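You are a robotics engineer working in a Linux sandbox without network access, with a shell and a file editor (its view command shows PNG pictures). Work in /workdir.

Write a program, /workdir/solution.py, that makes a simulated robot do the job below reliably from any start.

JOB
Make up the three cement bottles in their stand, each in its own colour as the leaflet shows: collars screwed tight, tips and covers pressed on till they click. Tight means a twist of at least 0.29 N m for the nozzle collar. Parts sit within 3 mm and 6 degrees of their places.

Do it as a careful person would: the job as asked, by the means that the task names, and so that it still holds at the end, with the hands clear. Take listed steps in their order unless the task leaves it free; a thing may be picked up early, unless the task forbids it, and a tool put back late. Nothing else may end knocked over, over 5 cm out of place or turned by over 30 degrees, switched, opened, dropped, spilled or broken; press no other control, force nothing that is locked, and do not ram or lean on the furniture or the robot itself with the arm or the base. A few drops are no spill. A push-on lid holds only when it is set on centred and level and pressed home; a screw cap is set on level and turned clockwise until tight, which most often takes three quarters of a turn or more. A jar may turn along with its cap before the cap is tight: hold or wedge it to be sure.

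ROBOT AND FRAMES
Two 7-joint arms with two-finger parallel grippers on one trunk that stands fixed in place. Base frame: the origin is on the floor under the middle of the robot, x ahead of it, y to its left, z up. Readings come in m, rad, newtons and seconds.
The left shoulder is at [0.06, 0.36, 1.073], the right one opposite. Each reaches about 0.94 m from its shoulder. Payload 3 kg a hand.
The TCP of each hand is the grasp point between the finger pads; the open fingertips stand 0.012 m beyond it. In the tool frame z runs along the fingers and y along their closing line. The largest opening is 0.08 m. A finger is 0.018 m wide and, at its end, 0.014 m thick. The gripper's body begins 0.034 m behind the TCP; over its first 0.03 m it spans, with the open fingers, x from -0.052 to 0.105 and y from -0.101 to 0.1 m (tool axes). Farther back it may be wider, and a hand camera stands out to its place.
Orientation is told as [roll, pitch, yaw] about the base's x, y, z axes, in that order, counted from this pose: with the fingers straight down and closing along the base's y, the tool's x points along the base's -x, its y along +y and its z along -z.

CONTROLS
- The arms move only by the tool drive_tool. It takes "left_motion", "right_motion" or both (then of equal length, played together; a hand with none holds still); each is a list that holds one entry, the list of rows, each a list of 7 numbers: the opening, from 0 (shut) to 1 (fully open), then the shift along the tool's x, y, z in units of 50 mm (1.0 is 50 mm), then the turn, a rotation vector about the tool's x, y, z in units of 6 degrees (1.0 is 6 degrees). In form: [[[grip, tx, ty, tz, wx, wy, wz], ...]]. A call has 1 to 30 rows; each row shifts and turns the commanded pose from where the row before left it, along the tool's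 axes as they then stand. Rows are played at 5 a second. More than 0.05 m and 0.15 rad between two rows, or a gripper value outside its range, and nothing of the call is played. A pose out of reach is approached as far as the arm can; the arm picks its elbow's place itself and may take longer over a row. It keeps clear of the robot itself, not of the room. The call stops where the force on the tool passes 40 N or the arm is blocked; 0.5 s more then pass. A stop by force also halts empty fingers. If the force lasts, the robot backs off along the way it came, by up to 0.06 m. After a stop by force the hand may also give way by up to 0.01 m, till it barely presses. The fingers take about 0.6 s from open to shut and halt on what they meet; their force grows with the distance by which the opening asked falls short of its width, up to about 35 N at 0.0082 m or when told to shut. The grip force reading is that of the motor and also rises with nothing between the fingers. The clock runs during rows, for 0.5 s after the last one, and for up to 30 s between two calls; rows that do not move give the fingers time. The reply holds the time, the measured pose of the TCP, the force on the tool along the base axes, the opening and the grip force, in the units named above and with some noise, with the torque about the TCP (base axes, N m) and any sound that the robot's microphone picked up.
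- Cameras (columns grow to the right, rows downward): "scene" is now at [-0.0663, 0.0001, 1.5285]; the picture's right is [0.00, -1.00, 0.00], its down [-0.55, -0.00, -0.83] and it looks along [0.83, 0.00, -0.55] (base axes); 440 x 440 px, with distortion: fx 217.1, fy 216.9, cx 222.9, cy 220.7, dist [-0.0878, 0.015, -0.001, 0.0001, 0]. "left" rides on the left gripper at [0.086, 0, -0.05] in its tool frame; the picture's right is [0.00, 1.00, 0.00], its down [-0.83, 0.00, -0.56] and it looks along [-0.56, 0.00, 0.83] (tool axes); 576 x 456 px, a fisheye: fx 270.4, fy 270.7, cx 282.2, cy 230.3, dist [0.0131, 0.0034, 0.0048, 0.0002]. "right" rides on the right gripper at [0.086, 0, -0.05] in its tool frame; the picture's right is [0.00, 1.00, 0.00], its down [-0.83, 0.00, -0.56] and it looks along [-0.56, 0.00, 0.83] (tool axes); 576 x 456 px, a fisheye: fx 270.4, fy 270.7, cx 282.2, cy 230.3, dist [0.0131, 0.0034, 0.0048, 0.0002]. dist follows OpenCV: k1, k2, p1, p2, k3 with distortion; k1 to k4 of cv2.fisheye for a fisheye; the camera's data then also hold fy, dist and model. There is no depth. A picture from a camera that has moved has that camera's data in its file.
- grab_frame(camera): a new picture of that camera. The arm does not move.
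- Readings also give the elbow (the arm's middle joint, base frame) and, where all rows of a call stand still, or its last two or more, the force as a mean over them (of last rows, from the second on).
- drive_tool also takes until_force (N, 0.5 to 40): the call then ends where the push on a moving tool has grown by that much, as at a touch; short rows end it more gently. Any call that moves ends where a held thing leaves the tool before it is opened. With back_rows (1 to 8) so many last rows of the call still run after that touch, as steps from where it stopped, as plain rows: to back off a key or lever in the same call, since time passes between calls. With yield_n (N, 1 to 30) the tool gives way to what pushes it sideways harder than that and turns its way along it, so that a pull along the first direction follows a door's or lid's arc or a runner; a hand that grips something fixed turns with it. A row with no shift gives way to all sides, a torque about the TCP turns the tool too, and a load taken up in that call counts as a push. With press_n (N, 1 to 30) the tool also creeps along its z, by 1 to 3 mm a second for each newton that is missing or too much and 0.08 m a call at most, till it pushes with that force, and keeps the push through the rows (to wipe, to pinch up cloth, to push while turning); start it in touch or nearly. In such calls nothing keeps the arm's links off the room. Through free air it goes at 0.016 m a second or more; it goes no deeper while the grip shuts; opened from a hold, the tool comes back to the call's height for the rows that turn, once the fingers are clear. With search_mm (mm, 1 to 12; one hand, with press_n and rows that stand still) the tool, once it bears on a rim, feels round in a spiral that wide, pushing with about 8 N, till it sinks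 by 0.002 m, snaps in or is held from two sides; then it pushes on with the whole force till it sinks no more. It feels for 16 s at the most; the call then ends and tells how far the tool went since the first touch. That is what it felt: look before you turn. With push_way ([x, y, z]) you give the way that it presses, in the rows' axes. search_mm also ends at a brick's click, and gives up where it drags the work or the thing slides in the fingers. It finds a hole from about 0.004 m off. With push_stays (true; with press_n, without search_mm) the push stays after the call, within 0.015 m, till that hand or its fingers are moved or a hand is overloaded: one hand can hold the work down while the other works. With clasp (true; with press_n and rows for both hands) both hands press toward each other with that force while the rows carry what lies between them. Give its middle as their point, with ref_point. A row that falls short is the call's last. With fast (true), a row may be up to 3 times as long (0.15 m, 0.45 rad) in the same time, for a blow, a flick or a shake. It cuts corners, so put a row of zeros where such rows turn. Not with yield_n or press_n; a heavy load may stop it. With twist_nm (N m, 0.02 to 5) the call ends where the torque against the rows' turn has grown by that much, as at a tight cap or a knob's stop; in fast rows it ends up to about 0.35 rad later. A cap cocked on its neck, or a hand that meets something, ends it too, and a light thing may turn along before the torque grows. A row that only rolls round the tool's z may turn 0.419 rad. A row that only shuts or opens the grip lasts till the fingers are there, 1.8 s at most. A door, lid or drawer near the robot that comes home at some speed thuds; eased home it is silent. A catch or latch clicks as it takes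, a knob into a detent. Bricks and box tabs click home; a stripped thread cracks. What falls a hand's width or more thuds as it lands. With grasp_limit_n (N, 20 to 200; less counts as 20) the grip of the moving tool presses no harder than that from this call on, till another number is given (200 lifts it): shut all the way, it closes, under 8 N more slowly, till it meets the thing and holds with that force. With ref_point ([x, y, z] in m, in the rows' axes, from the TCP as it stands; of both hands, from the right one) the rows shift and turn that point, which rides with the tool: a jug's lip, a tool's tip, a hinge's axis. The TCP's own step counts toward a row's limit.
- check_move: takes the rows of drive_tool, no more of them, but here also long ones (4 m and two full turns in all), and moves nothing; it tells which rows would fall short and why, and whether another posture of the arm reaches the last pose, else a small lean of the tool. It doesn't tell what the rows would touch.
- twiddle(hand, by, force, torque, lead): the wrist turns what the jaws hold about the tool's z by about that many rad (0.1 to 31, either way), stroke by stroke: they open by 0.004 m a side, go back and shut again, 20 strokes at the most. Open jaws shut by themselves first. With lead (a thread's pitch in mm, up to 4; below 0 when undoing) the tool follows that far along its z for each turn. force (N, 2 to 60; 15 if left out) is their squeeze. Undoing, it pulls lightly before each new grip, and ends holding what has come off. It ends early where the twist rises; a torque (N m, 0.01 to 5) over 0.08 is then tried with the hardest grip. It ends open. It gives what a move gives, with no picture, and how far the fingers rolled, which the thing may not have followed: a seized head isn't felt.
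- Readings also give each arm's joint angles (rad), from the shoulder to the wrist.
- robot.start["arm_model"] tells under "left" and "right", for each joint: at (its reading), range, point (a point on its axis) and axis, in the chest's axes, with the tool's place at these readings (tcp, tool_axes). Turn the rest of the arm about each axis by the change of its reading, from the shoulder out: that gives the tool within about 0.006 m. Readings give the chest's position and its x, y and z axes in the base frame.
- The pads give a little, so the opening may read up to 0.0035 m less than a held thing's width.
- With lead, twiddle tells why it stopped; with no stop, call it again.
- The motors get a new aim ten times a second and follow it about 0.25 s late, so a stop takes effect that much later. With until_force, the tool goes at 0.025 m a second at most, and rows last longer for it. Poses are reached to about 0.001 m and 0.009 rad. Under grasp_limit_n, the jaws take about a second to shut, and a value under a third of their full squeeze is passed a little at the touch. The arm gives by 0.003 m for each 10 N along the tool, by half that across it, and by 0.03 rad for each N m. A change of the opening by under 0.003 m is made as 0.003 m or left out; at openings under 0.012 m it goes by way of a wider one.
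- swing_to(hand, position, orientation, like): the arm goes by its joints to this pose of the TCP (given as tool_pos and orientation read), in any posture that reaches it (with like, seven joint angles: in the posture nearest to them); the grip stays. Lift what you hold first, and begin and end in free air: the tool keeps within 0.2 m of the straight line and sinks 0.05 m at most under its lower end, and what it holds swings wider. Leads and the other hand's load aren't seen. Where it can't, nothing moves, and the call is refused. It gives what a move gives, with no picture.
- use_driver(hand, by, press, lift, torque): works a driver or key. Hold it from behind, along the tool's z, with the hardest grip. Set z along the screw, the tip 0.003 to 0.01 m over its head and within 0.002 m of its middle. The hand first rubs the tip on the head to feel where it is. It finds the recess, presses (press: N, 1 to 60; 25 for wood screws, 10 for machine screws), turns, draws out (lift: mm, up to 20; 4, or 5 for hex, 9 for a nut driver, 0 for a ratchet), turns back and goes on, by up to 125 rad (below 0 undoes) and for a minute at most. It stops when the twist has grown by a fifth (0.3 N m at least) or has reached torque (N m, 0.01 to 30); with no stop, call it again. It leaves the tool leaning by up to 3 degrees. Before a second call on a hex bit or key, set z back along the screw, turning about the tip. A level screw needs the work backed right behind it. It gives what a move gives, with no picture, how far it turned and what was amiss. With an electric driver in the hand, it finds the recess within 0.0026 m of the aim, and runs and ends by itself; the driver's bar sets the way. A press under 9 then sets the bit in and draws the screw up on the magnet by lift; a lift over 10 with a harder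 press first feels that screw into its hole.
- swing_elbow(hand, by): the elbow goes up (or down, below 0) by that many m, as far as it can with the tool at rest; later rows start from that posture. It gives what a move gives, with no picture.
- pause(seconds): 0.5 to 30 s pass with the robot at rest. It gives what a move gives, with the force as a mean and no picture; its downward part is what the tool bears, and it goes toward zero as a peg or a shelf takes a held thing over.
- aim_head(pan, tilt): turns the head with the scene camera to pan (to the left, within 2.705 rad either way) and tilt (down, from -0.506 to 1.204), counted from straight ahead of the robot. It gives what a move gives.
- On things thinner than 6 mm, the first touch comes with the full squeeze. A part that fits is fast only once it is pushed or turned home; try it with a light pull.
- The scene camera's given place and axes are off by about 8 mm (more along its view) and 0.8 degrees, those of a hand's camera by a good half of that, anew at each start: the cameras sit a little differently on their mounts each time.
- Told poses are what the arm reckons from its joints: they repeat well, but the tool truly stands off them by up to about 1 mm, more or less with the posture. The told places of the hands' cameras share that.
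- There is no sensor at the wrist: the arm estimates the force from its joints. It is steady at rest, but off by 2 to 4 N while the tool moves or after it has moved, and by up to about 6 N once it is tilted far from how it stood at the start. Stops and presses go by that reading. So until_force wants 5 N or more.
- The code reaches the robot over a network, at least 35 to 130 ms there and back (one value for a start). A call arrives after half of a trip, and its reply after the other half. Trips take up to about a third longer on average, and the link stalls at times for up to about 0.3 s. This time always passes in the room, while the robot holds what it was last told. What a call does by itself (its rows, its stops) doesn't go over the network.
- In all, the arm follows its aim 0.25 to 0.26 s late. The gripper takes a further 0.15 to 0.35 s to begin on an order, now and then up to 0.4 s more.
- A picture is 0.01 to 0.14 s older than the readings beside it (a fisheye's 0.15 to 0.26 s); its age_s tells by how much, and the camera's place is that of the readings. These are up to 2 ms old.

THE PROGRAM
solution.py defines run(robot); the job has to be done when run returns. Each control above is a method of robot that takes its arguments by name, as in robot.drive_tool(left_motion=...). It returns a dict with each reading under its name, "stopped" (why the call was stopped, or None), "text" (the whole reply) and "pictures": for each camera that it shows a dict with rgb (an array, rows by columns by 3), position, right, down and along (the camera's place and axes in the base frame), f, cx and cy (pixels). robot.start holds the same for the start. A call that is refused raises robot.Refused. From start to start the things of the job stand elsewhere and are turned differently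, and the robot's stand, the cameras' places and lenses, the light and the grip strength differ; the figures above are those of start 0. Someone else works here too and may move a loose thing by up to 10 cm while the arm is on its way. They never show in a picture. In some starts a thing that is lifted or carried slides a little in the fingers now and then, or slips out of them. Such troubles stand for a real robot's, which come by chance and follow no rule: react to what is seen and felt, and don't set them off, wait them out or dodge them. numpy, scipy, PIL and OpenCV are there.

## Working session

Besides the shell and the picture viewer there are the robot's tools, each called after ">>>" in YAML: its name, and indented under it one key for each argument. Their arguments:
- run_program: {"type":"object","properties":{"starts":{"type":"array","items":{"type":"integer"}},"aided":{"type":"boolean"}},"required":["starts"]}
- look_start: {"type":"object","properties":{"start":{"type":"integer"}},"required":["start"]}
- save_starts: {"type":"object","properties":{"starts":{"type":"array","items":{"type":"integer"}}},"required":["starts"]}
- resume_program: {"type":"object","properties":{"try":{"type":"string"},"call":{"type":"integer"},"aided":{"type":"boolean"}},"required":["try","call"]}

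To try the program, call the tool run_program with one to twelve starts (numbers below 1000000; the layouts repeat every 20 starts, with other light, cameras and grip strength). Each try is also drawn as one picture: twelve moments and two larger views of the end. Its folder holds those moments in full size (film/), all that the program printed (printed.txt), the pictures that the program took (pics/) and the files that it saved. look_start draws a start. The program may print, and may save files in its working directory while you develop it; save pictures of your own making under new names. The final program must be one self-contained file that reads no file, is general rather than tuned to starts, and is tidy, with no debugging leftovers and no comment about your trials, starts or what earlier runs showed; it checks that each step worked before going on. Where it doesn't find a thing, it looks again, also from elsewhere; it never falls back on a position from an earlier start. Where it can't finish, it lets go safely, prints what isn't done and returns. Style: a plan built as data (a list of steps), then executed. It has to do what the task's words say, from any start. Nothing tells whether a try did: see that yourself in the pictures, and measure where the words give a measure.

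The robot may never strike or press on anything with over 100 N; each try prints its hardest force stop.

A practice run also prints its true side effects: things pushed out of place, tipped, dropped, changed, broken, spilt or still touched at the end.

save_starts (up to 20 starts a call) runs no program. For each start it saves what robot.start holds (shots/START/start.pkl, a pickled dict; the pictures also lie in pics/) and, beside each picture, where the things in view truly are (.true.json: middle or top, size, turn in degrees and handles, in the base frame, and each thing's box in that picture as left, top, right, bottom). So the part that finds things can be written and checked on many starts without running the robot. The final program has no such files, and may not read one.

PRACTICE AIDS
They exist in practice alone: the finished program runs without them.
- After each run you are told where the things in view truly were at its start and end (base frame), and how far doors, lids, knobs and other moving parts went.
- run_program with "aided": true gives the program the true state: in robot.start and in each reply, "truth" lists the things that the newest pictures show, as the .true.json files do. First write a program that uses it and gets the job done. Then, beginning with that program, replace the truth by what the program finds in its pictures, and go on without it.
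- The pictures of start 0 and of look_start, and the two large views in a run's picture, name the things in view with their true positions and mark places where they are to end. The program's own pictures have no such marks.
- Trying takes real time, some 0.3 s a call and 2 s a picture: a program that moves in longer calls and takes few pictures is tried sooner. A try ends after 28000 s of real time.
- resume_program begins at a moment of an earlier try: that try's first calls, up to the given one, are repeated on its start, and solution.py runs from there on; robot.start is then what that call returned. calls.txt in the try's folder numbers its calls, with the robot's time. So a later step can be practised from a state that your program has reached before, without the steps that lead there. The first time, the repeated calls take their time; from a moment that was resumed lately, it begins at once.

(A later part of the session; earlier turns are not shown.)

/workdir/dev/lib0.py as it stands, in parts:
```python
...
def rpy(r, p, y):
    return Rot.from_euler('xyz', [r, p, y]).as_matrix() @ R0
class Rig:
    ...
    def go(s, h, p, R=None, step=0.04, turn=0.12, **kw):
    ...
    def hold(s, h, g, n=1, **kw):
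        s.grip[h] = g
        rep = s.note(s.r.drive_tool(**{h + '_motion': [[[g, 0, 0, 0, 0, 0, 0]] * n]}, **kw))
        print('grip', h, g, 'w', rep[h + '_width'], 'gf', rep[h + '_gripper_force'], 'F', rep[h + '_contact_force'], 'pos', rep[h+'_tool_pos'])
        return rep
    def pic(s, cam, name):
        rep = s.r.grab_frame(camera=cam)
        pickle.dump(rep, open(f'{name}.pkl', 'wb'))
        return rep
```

>>> run_program:
  starts: [0]
  aided: true

```text
start 0: the program ran to its end; ended at 22 s after 27 calls; force stops 0; side effects: none; picture: runs/002_start0/film.png
truly, at the start (base frame, m): blue-banded bottle middle [0.72, 0.385, 0.766], turned -90.0 degrees; green-banded bottle middle [0.81, 0.33, 0.766], turned -90.0 degrees; yellow-banded bottle middle [0.81, 0.435, 0.766], turned -90.0 degrees; nozzle collar middle [0.83, -0.305, 0.743], turned -90.0 degrees; dispensing tip middle [0.75, -0.235, 0.752], turned -90.0 degrees; tip cover middle [0.68, -0.285, 0.75], turned -90.0 degrees; nozzle collar middle [0.83, -0.185, 0.743], turned -90.0 degrees; dispensing tip middle [0.75, -0.285, 0.752], turned -90.0 degrees; tip cover middle [0.68, -0.235, 0.75], turned -90.0 degrees; nozzle collar middle [0.83, -0.245, 0.743], turned -90.0 degrees; dispensing tip middle [0.75, -0.185, 0.752], turned -90.0 degrees; tip cover middle [0.68, -0.185, 0.75], turned -90.0 degrees; bottle stand middle [0.755, 0.055, 0.742], turned -90.0 degrees; cement bottle board middle [0.75, 0.055, 0.73], turned -90.0 degrees
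truly, at the end (base frame, m): blue-banded bottle middle [0.72, 0.385, 0.766], turned -90.0 degrees; green-banded bottle middle [0.81, 0.33, 0.766], turned -90.0 degrees; yellow-banded bottle middle [0.81, 0.435, 0.766], turned -90.0 degrees; nozzle collar middle [0.83, -0.305, 0.743], turned -90.0 degrees; dispensing tip middle [0.75, -0.235, 0.752], turned -90.0 degrees; tip cover middle [0.68, -0.285, 0.75], turned -90.0 degrees; nozzle collar middle [0.83, -0.185, 0.743], turned -90.0 degrees; dispensing tip middle [0.75, -0.285, 0.752], turned -90.0 degrees; tip cover middle [0.68, -0.235, 0.75], turned -90.0 degrees; nozzle collar middle [0.83, -0.245, 0.743], turned -90.0 degrees; dispensing tip middle [0.75, -0.185, 0.752], turned -90.0 degrees; tip cover middle [0.68, -0.185, 0.75], turned -90.0 degrees; cement bottle board middle [0.75, 0.055, 0.73], turned -90.0 degrees; bottle stand middle [0.755, 0.055, 0.742], turned -90.0 degrees; leaflet middle [1.051, 0.056, 0.853], turned -87.0 degrees
1, 0.986, 0.052]
right_elbow: [0.0611, -0.3542, 1.4001]
left joints allow a turn about the tool's z of: [4.538, -1.92]
chest position: [-0.0001, -0.0001, 1.0729]
chest axes: [[1.0, 0.0, 0.0001], [0.0, 1.0, 0.0], [-0.0001, 0.0, 1.0]]
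head pan, tilt: [0.0, 0.583]
dict_keys(['stopped', 'text', 'time_s', 'left_tool_pos', 'left_orientation', 'left_contact_force', 'left_wrist_torque', 'left_width', 'left_gripper_force', 'left_joint angles', 'left_elbow', 'right_tool_pos', 'right_orientation', 'right_contact_force', 'right_wrist_torque', 'right_width', 'right_gripper_force', 'right_joint angles', 'right_elbow', "left joints allow a turn about the tool's z of", 'chest position', 'chest axes', 'head pan, tilt', 'truth', 'pictures']) dict_keys([])
taken
dict_keys(['stopped', 'text', 'taken', 'truth', 'pictures'])
go left [0.88 0.16 1.03] err [ 0.3 -0.1  0.3] [-0.2  -0.06 -0.29] stop None F [-2.6, -2.6, 2.2] T [0.22, 0.07, -0.09] w 0.08 t 3.4
go left [ 0.88 -0.03  1.03] err [-0.8 43.7 -0.4] [ 0.24 -0.17 -0.14] stop None F [-3.1, -2.4, 0.0] T [0.33, 0.16, -0.11] w 0.08 t 5.1
go left [0.755 0.055 0.82 ] err [-0.3 -0.7 -0.5] [ 0.17 -0.11  0.29] stop None F [-1.5, 0.4, 1.5] T [0.01, -0.05, -0.1] w 0.08 t 7.3
go left [0.755 0.125 0.78 ] err [ 0.2 -0.4 -1. ] [-0.29 -0.11 -0.4 ] stop None F [-1.9, -1.4, 2.3] T [0.09, -0.22, 0.12] w 0.08 t 8.5
go left [0.72  0.125 0.88 ] err [0.3 0.2 1.1] [0.17 0.06 0.23] stop None F [-0.6, -0.2, 2.6] T [0.08, -0.06, -0.06] w 0.08 t 9.9
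go left [0.72  0.385 0.88 ] err [-0.2 -0.9 -0.1] [ 0.    0.   -0.11] stop None F [-1.7, -1.8, 1.4] T [0.23, -0.25, -0.05] w 0.08 t 11.8
go left [0.68  0.385 0.83 ] err [ 0.5  1.  -0.9] [0.17 0.   0.11] stop None F [0.1, -0.3, 2.3] T [0.06, 0.23, -0.06] w 0.08 t 12.8
go left [0.66  0.385 0.83 ] err [ 0.  -1.2  0.8] [-0.24 -0.06  0.12] stop None F [-1.0, -0.6, 1.8] T [-0.04, 0.18, -0.14] w 0.08 t 14.6
go right [ 0.73  -0.235  0.88 ] err [-0.4  0.3 -0.2] [0.   0.17 0.  ] stop None F [-1.2, -2.8, 0.0] T [0.12, 0.04, -0.06] w 0.08 t 16.8
go right [ 0.68  -0.235  0.79 ] err [1.  0.2 0. ] [ 0.   -0.11  0.  ] stop None F [0.5, -1.8, 0.9] T [-0.06, 0.32, 0.12] w 0.08 t 18.1
go right [ 0.75  -0.235  0.79 ] err [-0.2 -0.1  0.1] [0.   0.23 0.  ] stop None F [0.1, -1.0, 0.3] T [-0.06, 0.22, 0.02] w 0.08 t 19.1
go right [ 0.83  -0.245  0.79 ] err [ 0.6  0.  -0.1] [ 0.   -0.17  0.11] stop None F [0.9, -3.2, 2.2] T [0.02, 0.04, -0.2] w 0.08 t 20.5
grip right 0.0 w 0.0 gf 27.1 F [0.8, -3.0, 2.1] pos [0.8305, -0.2452, 0.7898]
```

```bash
cd /workdir; ls -R runs/002_start0 | head -80; head -30 runs/002_start0/printed.txt; cat runs/002_start0/calls.txt | cut -c1-200 | head
```

```text
runs/002_start0:
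bot0.pkl
bot1.pkl
bot2.pkl
calls.txt
film
film.png
leaf0.pkl
leaf1.pkl
leaf2.pkl
par0.pkl
par1.pkl
par2.pkl
par3.pkl
pics
printed.txt
shut.pkl
solution.py
stand0.pkl
stand1.pkl

runs/002_start0/film:
00_0s.png
01_0s.png
02_5s.png
03_5s.png
04_12s.png
05_12s.png
06_17s.png
07_17s.png
08_22s.png
09_22s.png
10_22s.png
11_22s.png

runs/002_start0/pics:
000_left.json
000_left.png
000_right.json
000_right.png
000_scene.json
000_scene.png
002_left.json
002_left.png
004_left.json
004_left.png
007_left.json
007_left.png
009_left.json
009_left.png
011_left.json
011_left.png
015_left.json
015_left.png
017_left.json
017_left.png
019_left.json
019_left.png
022_right.json
022_right.png
024_right.json
024_right.png
026_right.json
026_right.png
028_right.json
028_right.png
031_right.json
031_right.png
go left [0.8  0.06 1.03] err [-0.2 -0.8  0.2] [-0.15  0.29  0.2 ] stop None F [-1.6, -1.5, 1.9] T [0.16, 0.22, -0.39] w 0.08 t 2.0
time_s: 2.0
left_tool_pos: [0.7998, 0.0592, 1.0302]
left_orientation: [-0.003, -0.545, 0.005]
left_contact_force: [-1.6, -1.5, 1.9]
left_wrist_torque: [0.16, 0.22, -0.39]
left_width: 0.08
left_gripper_force: 0.1
left_joint angles: [0.387, 0.609, 0.024, 1.468, -0.396, 0.593, 0.684]
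left_elbow: [0.2888, 0.2649, 1.2849]
right_tool_pos: [0.5136, -0.3291, 1.0493]
right_orientation: [0.0, 0.0, 0.0]
right_contact_force: [0.8, -0.6, 0.1]
right_wrist_torque: [-0.07, 0.34, -0.12]
right_width: 0.08
right_gripper_force: 0.2
right_joint angles: [-0.003, -0.253, 0.068, 2.409, 0.021, 0.986, 0.052]
right_elbow: [0.0611, -0.3542, 1.4001]
left joints allow a turn about the tool's z of: [4.538, -1.92]
chest position: [-0.0001, -0.0001, 1.0729]
chest axes: [[1.0, 0.0, 0.0001], [0.0, 1.0, 0.0], [-0.0001, 0.0, 1.0]]
head pan, tilt: [0.0, 0.583]
dict_keys(['stopped', 'text', 'time_s', 'left_tool_pos', 'left_orientation', 'left_contact_force', 'left_wrist_torque', 'left_width', 'left_gripper_force', 'left_joint angles', 'left_elbow', 'right_tool_pos', 'right_orientation', 'right_contact_force', 'right_wrist_torque', 'right_width', 'right_gripper_force', 'right_joint angles', 'right_elbow', "left joints allow a turn about the tool's z of", 'chest position', 'chest axes', 'head pan, tilt', 'truth', 'pictures']) dict_keys([])
taken
dict_keys(['stopped', 'text', 'taken', 'truth', 'pictures'])
go left [0.88 0.16 1.03] err [ 0.3 -0.1  0.3] [-0.2  -0.06 -0.29] stop None F [-2.6, -2.6, 2.2] T [0.22, 0.07, -0.09] w 0.08 t 3.4
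go left [ 0.88 -0.03  1.03] err [-0.8 43.7 -0.4] [ 0.24 -0.17 -0.14] stop None F [-3.1, -2.4, 0.0] T [0.33, 0.16, -0.11] w 0.08 t 5.1
go left [0.755 0.055 0.82 ] err [-0.3 -0.7 -0.5] [ 0.17 -0.11  0.29] stop None F [-1.5, 0.4, 1.5] T [0.01, -0.05, -0.1] w 0.08 t 7.3
go left [0.755 0.125 0.78 ] err [ 0.2 -0.4 -1. ] [-0.29 -0.11 -0.4 ] stop None F [-1.9, -1.4, 2.3] T [0.09, -0.22, 0.12] w 0.08 t 8.5
go left [0.72  0.125 0.88 ] err [0.3 0.2 1.1] [0.17 0.06 0.23] stop None F [-0.6, -0.2, 2.6] T [0.08, -0.06, -0.06] w 0.08 t 9.9
1 2.0 s drive_tool
2 2.0 s grab_frame
3 3.4 s drive_tool
4 3.5 s grab_frame
5 5.1 s drive_tool
6 5.1 s grab_frame
7 7.3 s drive_tool
8 7.4 s grab_frame
9 8.5 s drive_tool
10 8.6 s grab_frame
```

View /workdir/runs/002_start0/pics/002_left.png

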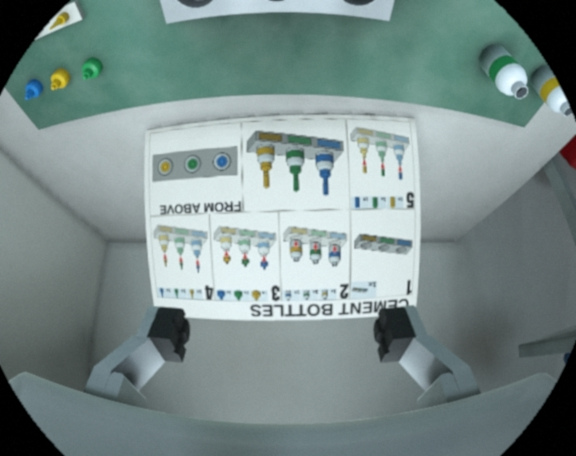

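```bash
cd /workdir; python3 -c "
from PIL import Image
ims=[Image.open(f'runs/002_start0/pics/{n}_left.png').rotate(180).resize((1152,912),Image.LANCZOS).crop((150,100,1050,800)) for n in ('004','007')]
W=Image.new('RGB',(1800,700))
for i,im in enumerate(ims): W.paste(im,(i*900,0))
W.save('/tmp/a.png')
"
```

```text
(no output)
```

View /tmp/a.png

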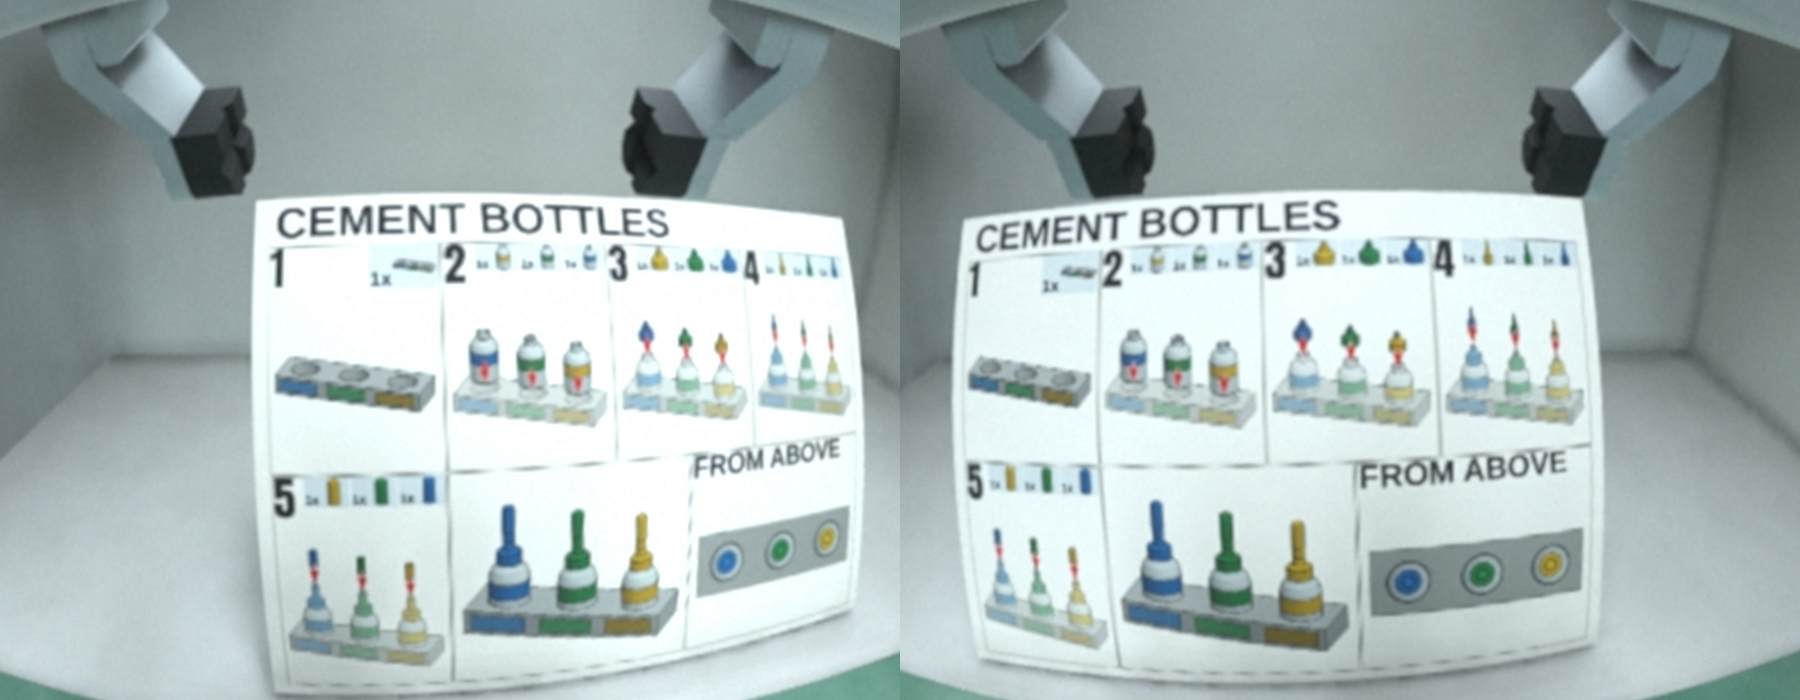

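```bash
cd /workdir; cat > dev/mont.py <<'EOF'
import sys
from PIL import Image
# usage: mont.py out scale cols [crop=l,t,r,b] [rot] files...
out, scale, cols = sys.argv[1], float(sys.argv[2]), int(sys.argv[3])
args = sys.argv[4:]
crop = None; rot = False
fs = []
for a in args:
    if a.startswith('crop='): crop = tuple(int(v) for v in a[5:].split(','))
    elif a == 'rot': rot = True
    else: fs.append(a)
ims = []
for f in fs:
    im = Image.open(f).convert('RGB')
    if crop: im = im.crop(crop)
    if rot: im = im.rotate(180)
    ims.append(im.resize((int(im.width * scale), int(im.height * scale)), Image.BICUBIC))
w = max(i.width for i in ims); h = max(i.height for i in ims)
W = Image.new('RGB', (w * min(cols, len(ims)), h * ((len(ims) + cols - 1) // cols)))
for i, im in enumerate(ims): W.paste(im, ((i % cols) * w, (i // cols) * h))
W.save(out)
EOF
P=runs/002_start0/pics; python3 dev/mont.py /tmp/a.png 1.5 2 rot $P/009_left.png $P/011_left.png $P/017_left.png $P/019_left.png;  python3 dev/mont.py /tmp/b.png 1.5 2 rot $P/022_right.png $P/024_right.png $P/026_right.png $P/028_right.png
```

```text
(no output)
```

View /tmp/a.png

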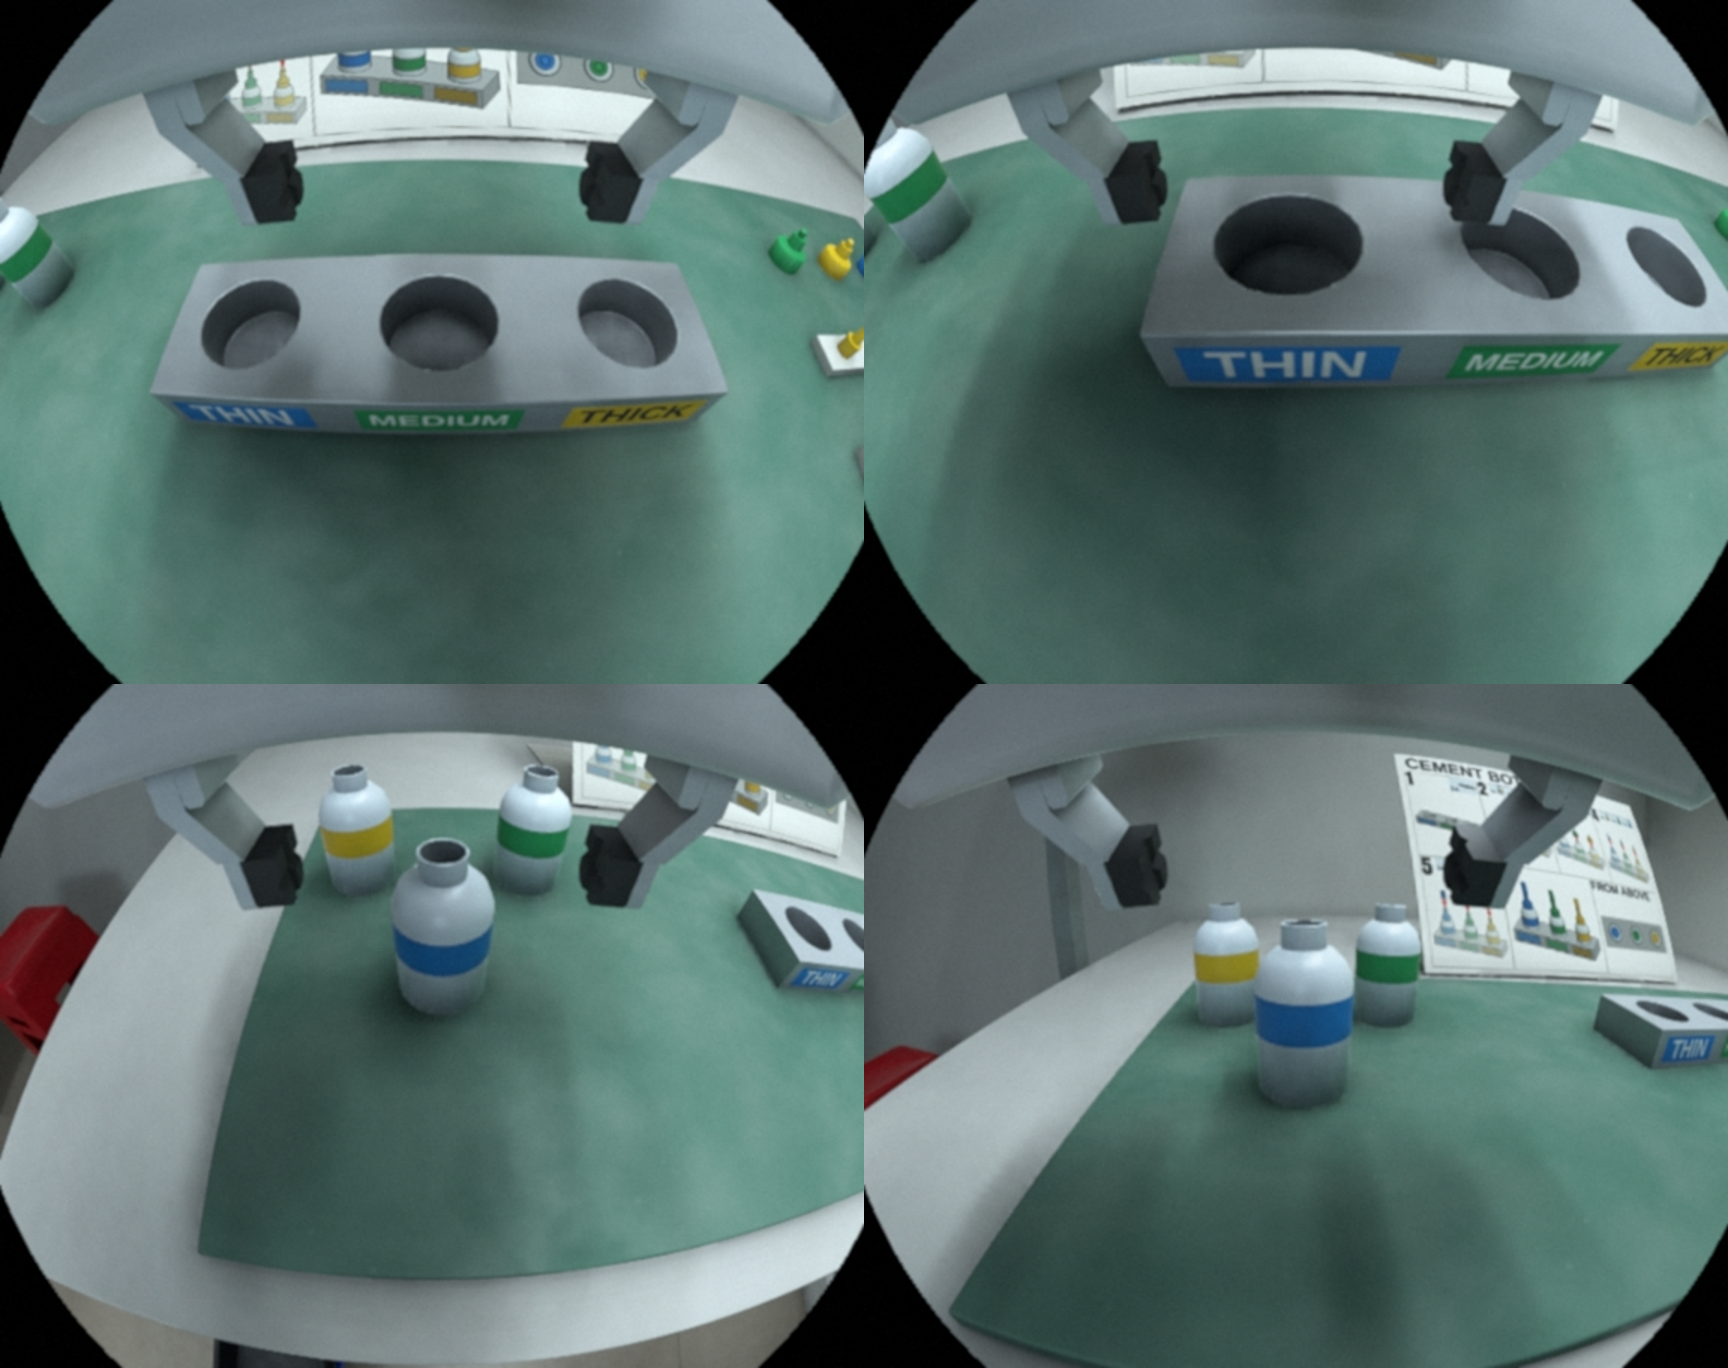

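View /tmp/b.png

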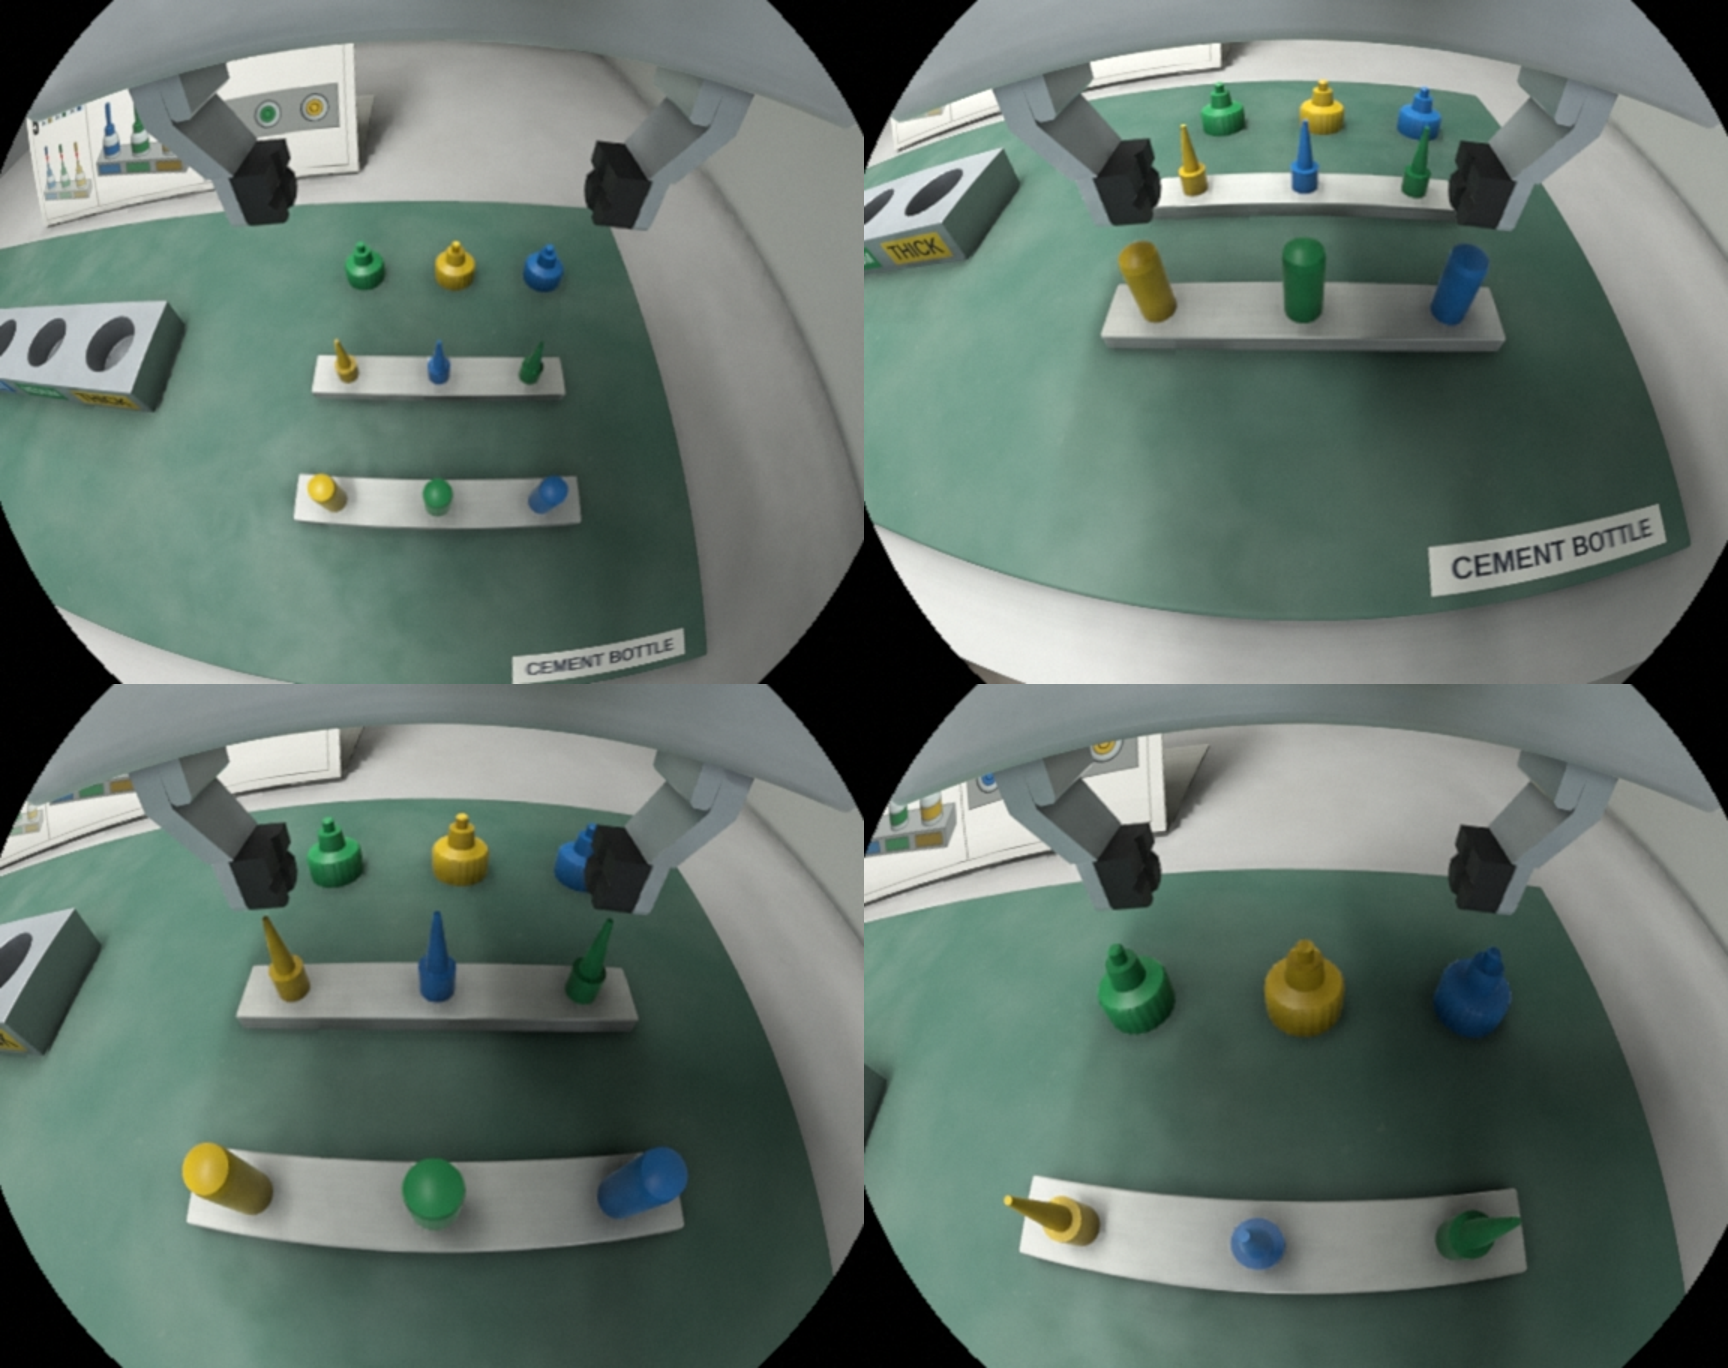

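```bash
cd /workdir; cat > dev/cam.py <<'EOF'
import numpy as np, json, cv2
from PIL import Image
def load(path):
    d = json.load(open(path + '.json')); d['rgb'] = np.array(Image.open(path + '.png').convert('RGB'))
    return d
def proj(d, P):
    R = np.array([d['right'], d['down'], d['along']]); q = (np.asarray(P, float) - d['position']) @ R.T
    r = np.hypot(q[..., 0], q[..., 1]) + 1e-12; th = np.arctan2(r, q[..., 2]); k = d['dist']
    td = th * (1 + k[0] * th**2 + k[1] * th**4 + k[2] * th**6 + k[3] * th**8)
    return np.stack([d['cx'] + d['f'] * td * q[..., 0] / r, d['cy'] + d['fy'] * td * q[..., 1] / r], -1)
def plane(d, o, u, v, nu, nv):
    a, b = np.meshgrid(np.arange(nu) - nu / 2, np.arange(nv) - nv / 2)
    P = np.array(o) + a[..., None] * np.array(u) + b[..., None] * np.array(v)
    px = proj(d, P).astype(np.float32)
    return cv2.remap(d['rgb'], px[..., 0], px[..., 1], cv2.INTER_CUBIC)
EOF
python3 -c "
import sys; sys.path.insert(0,'dev')
from cam import *
P='runs/002_start0/pics/'
d=load(P+'009_left')
im=plane(d,[0.755,0.055,0.756],[0,-0.0002,0],[-0.0002,0,0],1300,500)
for k in range(-12,13): cv2.line(im,(650+k*50,245),(650+k*50,255),(255,0,0),1)
for k in range(-4,5): cv2.line(im,(645,250+k*50),(655,250+k*50),(255,0,0),1)
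d=load(P+'019_left')
b=plane(d,[0.72,0.385,0.766],[0,-0.0002,0],[0,0,-0.0002],400,500)
d=load(P+'024_right')
c=plane(d,[0.75,-0.235,0.752],[0,-0.0001,0],[0,0,-0.0001],300,500)
e=plane(d,[0.83,-0.245,0.743],[0,-0.0001,0],[0,0,-0.0001],350,500)
f=plane(d,[0.68,-0.235,0.75],[0,-0.0001,0],[0,0,-0.0001],250,500)
Image.fromarray(np.vstack([im,np.hstack([b,c,e,f])])).save('/tmp/a.png')
"
```

```text
(no output)
```

View /tmp/a.png

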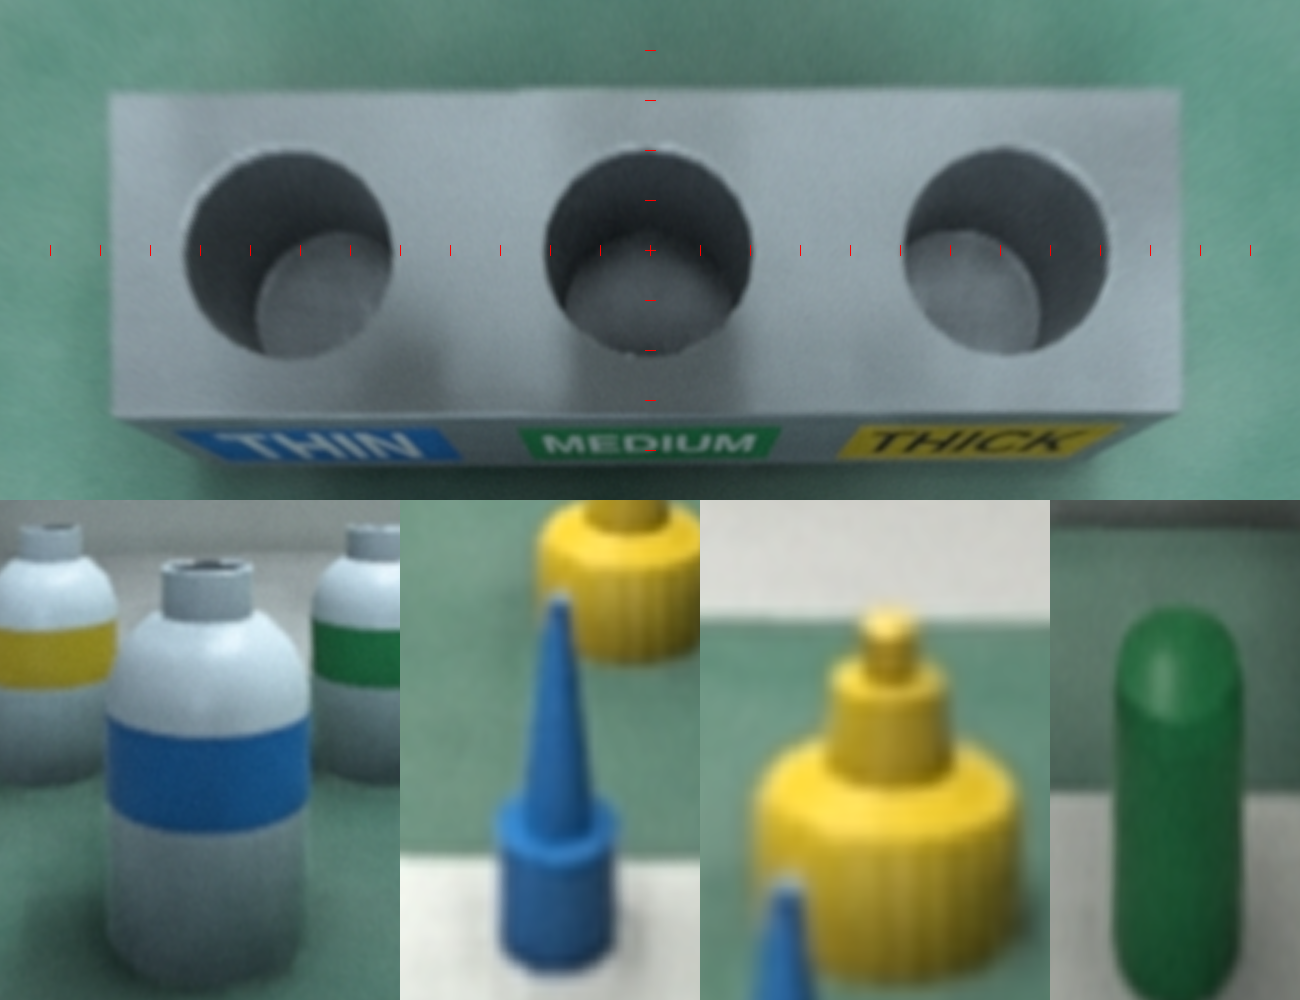

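```bash
cd /workdir; cat >> dev/lib0.py <<'EOF'
def show(rep, pat):
    for t in rep.get('truth', []):
        if any(p in t['name'] for p in pat): print('    T', t['name'], t['centre'], 'yaw', t['yaw'], 'tilt', t['tilt'], t['foot_top_z'], {k: v for k, v in t.items() if k not in ('name','centre','yaw','tilt','foot_top_z','box','size')})
def extra(rep):
    L = [l for l in rep['text'].split('\n') if not l.startswith(('left', 'right', 'chest', 'head', 'time_s'))]
    if L: print('    >>', L)
EOF
cat dev/lib0.py > solution.py; cat >> solution.py <<'EOF'
def run(robot):
    g = Rig(robot)
    print(type(robot.start['truth']), str(robot.start['truth'])[:300])
    D = rpy(0, 0, 0)
    for (x, y), hy in (((0.81, 0.33), 0.055), ((0.72, 0.385), 0.13), ((0.81, 0.435), -0.02)):
        g.grip['left'] = 0.8
        g.go('left', [x, y, 0.86], D)
        g.go('left', [x, y, 0.774], D, step=0.025)
        g.hold('left', 0.0)
        g.go('left', [x, y, 0.88], D)
        g.go('left', [0.755, hy, 0.88], D)
        g.go('left', [0.755, hy, 0.81], D)
        rep = g.pic('left', f'b{hy}'); show(rep, ['banded'])
        rep = g.go('left', [0.755, hy, 0.77], D, step=0.005, until_force=8); extra(rep)
        g.hold('left', 0.7)
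        g.go('left', [0.755, hy, 0.87], D)
        rep = g.pic('left', f'c{hy}'); show(rep, ['banded', 'stand'])
    g.go('left', [0.6, 0.35, 0.95], D)
    g.grip['right'] = 0.55
    g.go('right', [0.83, -0.245, 0.80], D)
    g.go('right', [0.83, -0.245, 0.7425], D, step=0.02)
    g.hold('right', 0.0)
    g.pic('right', 'k0')
    g.go('right', [0.83, -0.245, 0.86], D)
    g.go('right', [0.755, -0.02, 0.86], D)
    g.go('right', [0.755, -0.02, 0.83], D)
    rep = g.pic('right', 'k1'); show(rep, ['banded', 'collar'])
    rep = g.go('right', [0.755, -0.02, 0.80], D, step=0.003, until_force=6); extra(rep)
    rep = g.pic('right', 'k2'); show(rep, ['banded', 'collar'])
EOF
```

```text
(no output)
```

>>> run_program:
  starts: [0]
  aided: true

```text
start 0: the program ran to its end; ended at 59 s after 44 calls; force stops 0; side effects: bottle yellow collar is still touched; picture: runs/003_start0/film.png
truly, at the start (base frame, m): blue-banded bottle middle [0.72, 0.385, 0.766], turned -90.0 degrees; green-banded bottle middle [0.81, 0.33, 0.766], turned -90.0 degrees; yellow-banded bottle middle [0.81, 0.435, 0.766], turned -90.0 degrees; nozzle collar middle [0.83, -0.305, 0.743], turned -90.0 degrees; dispensing tip middle [0.75, -0.235, 0.752], turned -90.0 degrees; tip cover middle [0.68, -0.285, 0.75], turned -90.0 degrees; nozzle collar middle [0.83, -0.185, 0.743], turned -90.0 degrees; dispensing tip middle [0.75, -0.285, 0.752], turned -90.0 degrees; tip cover middle [0.68, -0.235, 0.75], turned -90.0 degrees; nozzle collar middle [0.83, -0.245, 0.743], turned -90.0 degrees; dispensing tip middle [0.75, -0.185, 0.752], turned -90.0 degrees; tip cover middle [0.68, -0.185, 0.75], turned -90.0 degrees; bottle stand middle [0.755, 0.055, 0.742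], turned -90.0 degrees; cement bottle board middle [0.75, 0.055, 0.73], turned -90.0 degrees
truly, at the end (base frame, m): blue-banded bottle middle [0.755, 0.13, 0.772], turned -90.0 degrees; green-banded bottle middle [0.755, 0.055, 0.772], turned -90.0 degrees; yellow-banded bottle middle [0.755, -0.019, 0.772], turned -90.0 degrees; nozzle collar middle [0.83, -0.305, 0.743], turned -90.0 degrees; dispensing tip middle [0.75, -0.235, 0.752], turned -90.0 degrees; tip cover middle [0.68, -0.285, 0.75], turned -90.0 degrees; nozzle collar middle [0.83, -0.185, 0.743], turned -90.0 degrees; dispensing tip middle [0.75, -0.285, 0.752], turned -90.0 degrees; tip cover middle [0.68, -0.235, 0.75], turned -90.0 degrees; nozzle collar middle [0.754, -0.02, 0.824], turned -90.0 degrees; dispensing tip middle [0.75, -0.185, 0.752], turned -90.0 degrees; tip cover middle [0.68, -0.185, 0.75], turned -90.0 degrees; bottle stand middle [0.755, 0.055, 0.742], turned -90.0 degrees; cement bottle board middle [0.75, 0.055, 0.73], turned -90.0 degrees; leaflet middle [1.051, 0.056, 0.853], turned -87.0 degrees
4, 0.81] {}
    T yellow-banded bottle [0.755, -0.02, 0.772] yaw -90.0 tilt 0 [0.734, 0.81] {}
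    T bottle stand [0.755, 0.055, 0.742] yaw -90.0 tilt 0 [0.728, 0.756] {}
go left [0.6  0.35 0.95] err [-0.8 -0.4 -0.5] [-0.    0.17  0.11] stop None F [-1.5, -1.0, 1.0] T [0.2, 0.0, -0.03] w 0.0564 t 47.7
go right [ 0.83  -0.245  0.8  ] err [-0.3  1.6  0. ] [0.   0.17 0.  ] stop None F [0.8, -1.7, 0.8] T [-0.13, 0.22, 0.01] w 0.044 t 50.5
go right [ 0.83   -0.245   0.7425] err [ 0.4 -0.6  0.6] [ 0.   -0.29  0.  ] stop None F [-0.5, -0.7, -0.4] T [-0.26, -0.03, -0.02] w 0.044 t 51.8
grip right 0.0 w 0.026 gf 34.7 F [-0.8, -0.8, -0.2] pos [0.8303, -0.2457, 0.743]
go right [ 0.83  -0.245  0.86 ] err [ 0.3 -0.5 -0.4] [0.   0.17 0.  ] stop None F [1.8, -1.8, -0.6] T [-0.04, 0.34, 0.04] w 0.026 t 54.7
go right [ 0.755 -0.02   0.86 ] err [ 0.3 -0.5  0.3] [-0.11  0.11  0.  ] stop None F [0.8, -0.1, -0.3] T [-0.13, 0.32, 0.05] w 0.026 t 56.4
go right [ 0.755 -0.02   0.83 ] err [-0.6  1.   0.1] [ 0.11 -0.4   0.  ] stop None F [2.5, -1.4, 1.2] T [-0.01, 0.56, -0.16] w 0.026 t 57.1
    T blue-banded bottle [0.755, 0.13, 0.772] yaw -90.0 tilt 0 [0.734, 0.81] {}
    T green-banded bottle [0.755, 0.055, 0.772] yaw -90.0 tilt 0 [0.734, 0.81] {}
    T yellow-banded bottle [0.755, -0.02, 0.772] yaw -90.0 tilt 0 [0.734, 0.81] {}
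    T nozzle collar [0.83, -0.305, 0.743] yaw -90.0 tilt 0 [0.728, 0.758] {}
    T nozzle collar [0.83, -0.185, 0.743] yaw -90.0 tilt 0 [0.728, 0.758] {}
    T nozzle collar [0.754, -0.02, 0.833] yaw -90.0 tilt 5 [0.817, 0.849] {}
go right [ 0.755 -0.02   0.8  ] err [-0.7  0.7 21.6] [ 0.  -0.4  0. ] stop stopped in row 5 (right hand): the force on the tool changed by as much as was asked; the commanded pose now lies on the row's line, as far along as the tool got F [2.0, -1.6, 1.2] T [0.03, 0.36, 0.06] w 0.026 t 58.8
    >> ["stopped in row 5 (right hand): the force on the tool changed by as much as was asked; the commanded pose now lies on the row's line, as far along as the tool got"]
    T blue-banded bottle [0.755, 0.13, 0.772] yaw -90.0 tilt 0 [0.734, 0.81] {}
    T green-banded bottle [0.755, 0.055, 0.772] yaw -90.0 tilt 0 [0.734, 0.81] {}
    T yellow-banded bottle [0.755, -0.019, 0.772] yaw -90.0 tilt 0 [0.734, 0.81] {}
    T nozzle collar [0.83, -0.305, 0.743] yaw -90.0 tilt 0 [0.728, 0.758] {}
    T nozzle collar [0.83, -0.185, 0.743] yaw -90.0 tilt 0 [0.728, 0.758] {}
    T nozzle collar [0.754, -0.02, 0.824] yaw -90.0 tilt 5 [0.808, 0.84] {}
```

```bash
cd /workdir; cut -c1-220 runs/003_start0/printed.txt | grep -v "^    T" | head -36; ls runs/003_start0/pics | grep png; cat runs/003_start0/calls.txt | tail -12
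```

```text
<class 'list'> [{'name': 'blue-banded bottle', 'centre': [0.72, 0.385, 0.766], 'size': [0.042, 0.042, 0.076], 'yaw': -90.0, 'tilt': 0, 'foot_top_z': [0.728, 0.804]}, {'name': 'green-banded bottle', 'centre': [0.81, 0.33,
go left [0.81 0.33 0.86] err [-0.5 -0.1  0. ] [0.   0.17 0.  ] stop None F [-1.9, -1.4, 1.7] T [0.13, -0.17, -0.12] w 0.064 t 2.2
go left [0.81  0.33  0.774] err [1.2 0.  0.6] [0. 0. 0.] stop None F [-2.7, -1.2, 2.6] T [0.09, -0.22, -0.26] w 0.064 t 3.5
grip left 0.0 w 0.0416 gf 35.0 F [-2.3, -0.5, 2.3] pos [0.811, 0.3299, 0.7734]
go left [0.81 0.33 0.88] err [-0.7 -0.1  0.1] [0.   0.11 0.  ] stop None F [-0.6, -1.4, -0.1] T [0.1, -0.13, -0.15] w 0.0416 t 6.3
go left [0.755 0.055 0.88 ] err [ 0.5  0.3 -0.3] [0.11 0.   0.  ] stop None F [-2.2, -0.1, 1.9] T [-0.03, -0.21, 0.0] w 0.0416 t 8.5
go left [0.755 0.055 0.81 ] err [ 0.3 -0.9  1.2] [-0.   -0.11 -0.11] stop None F [-2.1, -1.1, 3.2] T [-0.03, -0.02, -0.02] w 0.0416 t 9.4
go left [0.755 0.055 0.77 ] err [ 0.6 -0.3  9.5] [0. 0. 0.] stop stopped in row 9 (left hand): the force on the tool changed by as much as was asked; the commanded pose now lies on the row's line, as far along as the too
    >> ["stopped in row 9 (left hand): the force on the tool changed by as much as was asked; the commanded pose now lies on the row's line, as far along as the tool got"]
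grip left 0.7 w 0.0556 gf 0.1 F [-0.2, -0.1, 2.3] pos [0.7555, 0.0547, 0.7795]
go left [0.755 0.055 0.87 ] err [-1.1  0.2 -0.6] [0. 0. 0.] stop None F [-1.7, 0.5, 0.6] T [-0.03, -0.02, -0.13] w 0.0556 t 14.1
go left [0.72  0.385 0.86 ] err [ 0.1 -0.3  0.5] [ 0.    0.   -0.11] stop None F [-2.3, -1.8, 1.3] T [0.09, -0.31, -0.16] w 0.0636 t 17.2
go left [0.72  0.385 0.774] err [ 0.4 -0.4  0.1] [ 0.   -0.11  0.  ] stop None F [-1.6, -1.2, 2.6] T [-0.01, -0.17, 0.18] w 0.0636 t 19.3
grip left 0.0 w 0.0412 gf 34.8 F [-1.7, -1.1, 2.5] pos [0.7198, 0.3844, 0.7741]
go left [0.72  0.385 0.88 ] err [-0.8  0.5 -0.7] [ 0.    0.   -0.11] stop None F [-0.3, -0.9, 2.3] T [0.14, 0.03, -0.04] w 0.0412 t 22.1
go left [0.755 0.13  0.88 ] err [2.2 0.4 1. ] [ 0.11 -0.11  0.  ] stop None F [-1.1, 0.0, 2.8] T [-0.09, 0.06, -0.12] w 0.0412 t 24.0
go left [0.755 0.13  0.81 ] err [-0.6 -0.7  0.1] [ 0.   -0.11  0.4 ] stop None F [-0.9, -1.3, 1.2] T [0.25, -0.01, -0.12] w 0.0412 t 25.1
go left [0.755 0.13  0.77 ] err [ 0.4  0.3 10.2] [ 0.    0.   -0.11] stop stopped in row 9 (left hand): the force on the tool changed by as much as was asked; the commanded pose now lies on the row's line, as far along a
    >> ["stopped in row 9 (left hand): the force on the tool changed by as much as was asked; the commanded pose now lies on the row's line, as far along as the tool got"]
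grip left 0.7 w 0.0564 gf 0.1 F [0.5, -2.1, 3.3] pos [0.7554, 0.1302, 0.7803]
go left [0.755 0.13  0.87 ] err [ 0.5  0.4 -0.4] [-0.11  0.    0.  ] stop None F [-1.1, -0.5, 0.9] T [-0.08, -0.03, -0.2] w 0.0564 t 29.5
go left [0.81  0.435 0.86 ] err [-0.6 -0.2 -1. ] [-0.17  0.   -0.06] stop None F [-2.2, -0.5, 3.1] T [0.01, -0.19, -0.27] w 0.0644 t 31.7
go left [0.81  0.435 0.774] err [-0.8  0.2  0. ] [-0.11  0.   -0.06] stop None F [-1.8, -0.6, 1.3] T [0.03, -0.05, -0.08] w 0.0644 t 33.2
grip left 0.0 w 0.0416 gf 34.9 F [-1.1, -0.5, 1.1] pos [0.8092, 0.4352, 0.7741]
go left [0.81  0.435 0.88 ] err [ 0.7 -0.4  0.3] [-0.    0.17  0.4 ] stop None F [-0.5, -1.7, 2.3] T [0.1, -0.01, -0.11] w 0.0416 t 36.0
go left [ 0.755 -0.02   0.88 ] err [-1.6  0.2 -1.4] [-0.11  0.29 -0.34] stop None F [-2.0, 0.9, 1.7] T [-0.05, -0.02, 0.05] w 0.0412 t 39.1
go left [ 0.755 -0.02   0.81 ] err [ 0.7 -0.4  2.1] [ 0.   -0.52  0.17] stop None F [-1.0, -1.3, 3.2] T [0.15, 0.13, -0.12] w 0.0412 t 40.0
go left [ 0.755 -0.02   0.77 ] err [-0.4  0.2 10.2] [0.11 0.   0.17] stop stopped in row 9 (left hand): the force on the tool changed by as much as was asked; the commanded pose now lies on the row's line, as far along a
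    >> ["stopped in row 9 (left hand): the force on the tool changed by as much as was asked; the commanded pose now lies on the row's line, as far along as the tool got"]
grip left 0.7 w 0.0564 gf 0.2 F [-1.0, -1.4, 1.4] pos [0.7546, -0.0198, 0.7801]
go left [ 0.755 -0.02   0.87 ] err [0.2 0.  0.5] [ 0.    0.29 -0.29] stop None F [-1.3, -2.0, 2.2] T [0.2, 0.12, -0.18] w 0.0564 t 44.9
go left [0.6  0.35 0.95] err [-0.8 -0.4 -0.5] [-0.    0.17  0.11] stop None F [-1.5, -1.0, 1.0] T [0.2, 0.0, -0.03] w 0.0564 t 47.7
go right [ 0.83  -0.245  0.8  ] err [-0.3  1.6  0. ] [0.   0.17 0.  ] stop None F [0.8, -1.7, 0.8] T [-0.13, 0.22, 0.01] w 0.044 t 50.5
go right [ 0.83   -0.245   0.7425] err [ 0.4 -0.6  0.6] [ 0.   -0.29  0.  ] stop None F [-0.5, -0.7, -0.4] T [-0.26, -0.03, -0.02] w 0.044 t 51.8
grip right 0.0 w 0.026 gf 34.7 F [-0.8, -0.8, -0.2] pos [0.8303, -0.2457, 0.743]
go right [ 0.83  -0.245  0.86 ] err [ 0.3 -0.5 -0.4] [0.   0.17 0.  ] stop None F [1.8, -1.8, -0.6] T [-0.04, 0.34, 0.04] w 0.026 t 54.7
000_left.png
000_right.png
000_scene.png
008_left.png
013_left.png
022_left.png
027_left.png
036_left.png
040_left.png
047_right.png
051_right.png
054_right.png
33 44.9 s grab_frame
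34 47.7 s drive_tool
35 50.5 s drive_tool
36 51.8 s drive_tool
37 53.5 s drive_tool
38 53.5 s grab_frame
39 54.7 s drive_tool
40 56.4 s drive_tool
41 57.1 s drive_tool
42 57.2 s grab_frame
43 58.8 s drive_tool
44 58.9 s grab_frame
```

```bash
cd /workdir; P=runs/003_start0/pics; python3 dev/mont.py /tmp/a.png 2 3 rot crop=140,160,440,440 $P/008_left.png $P/013_left.png $P/040_left.png $P/047_right.png $P/051_right.png $P/054_right.png
```

```text
(no output)
```

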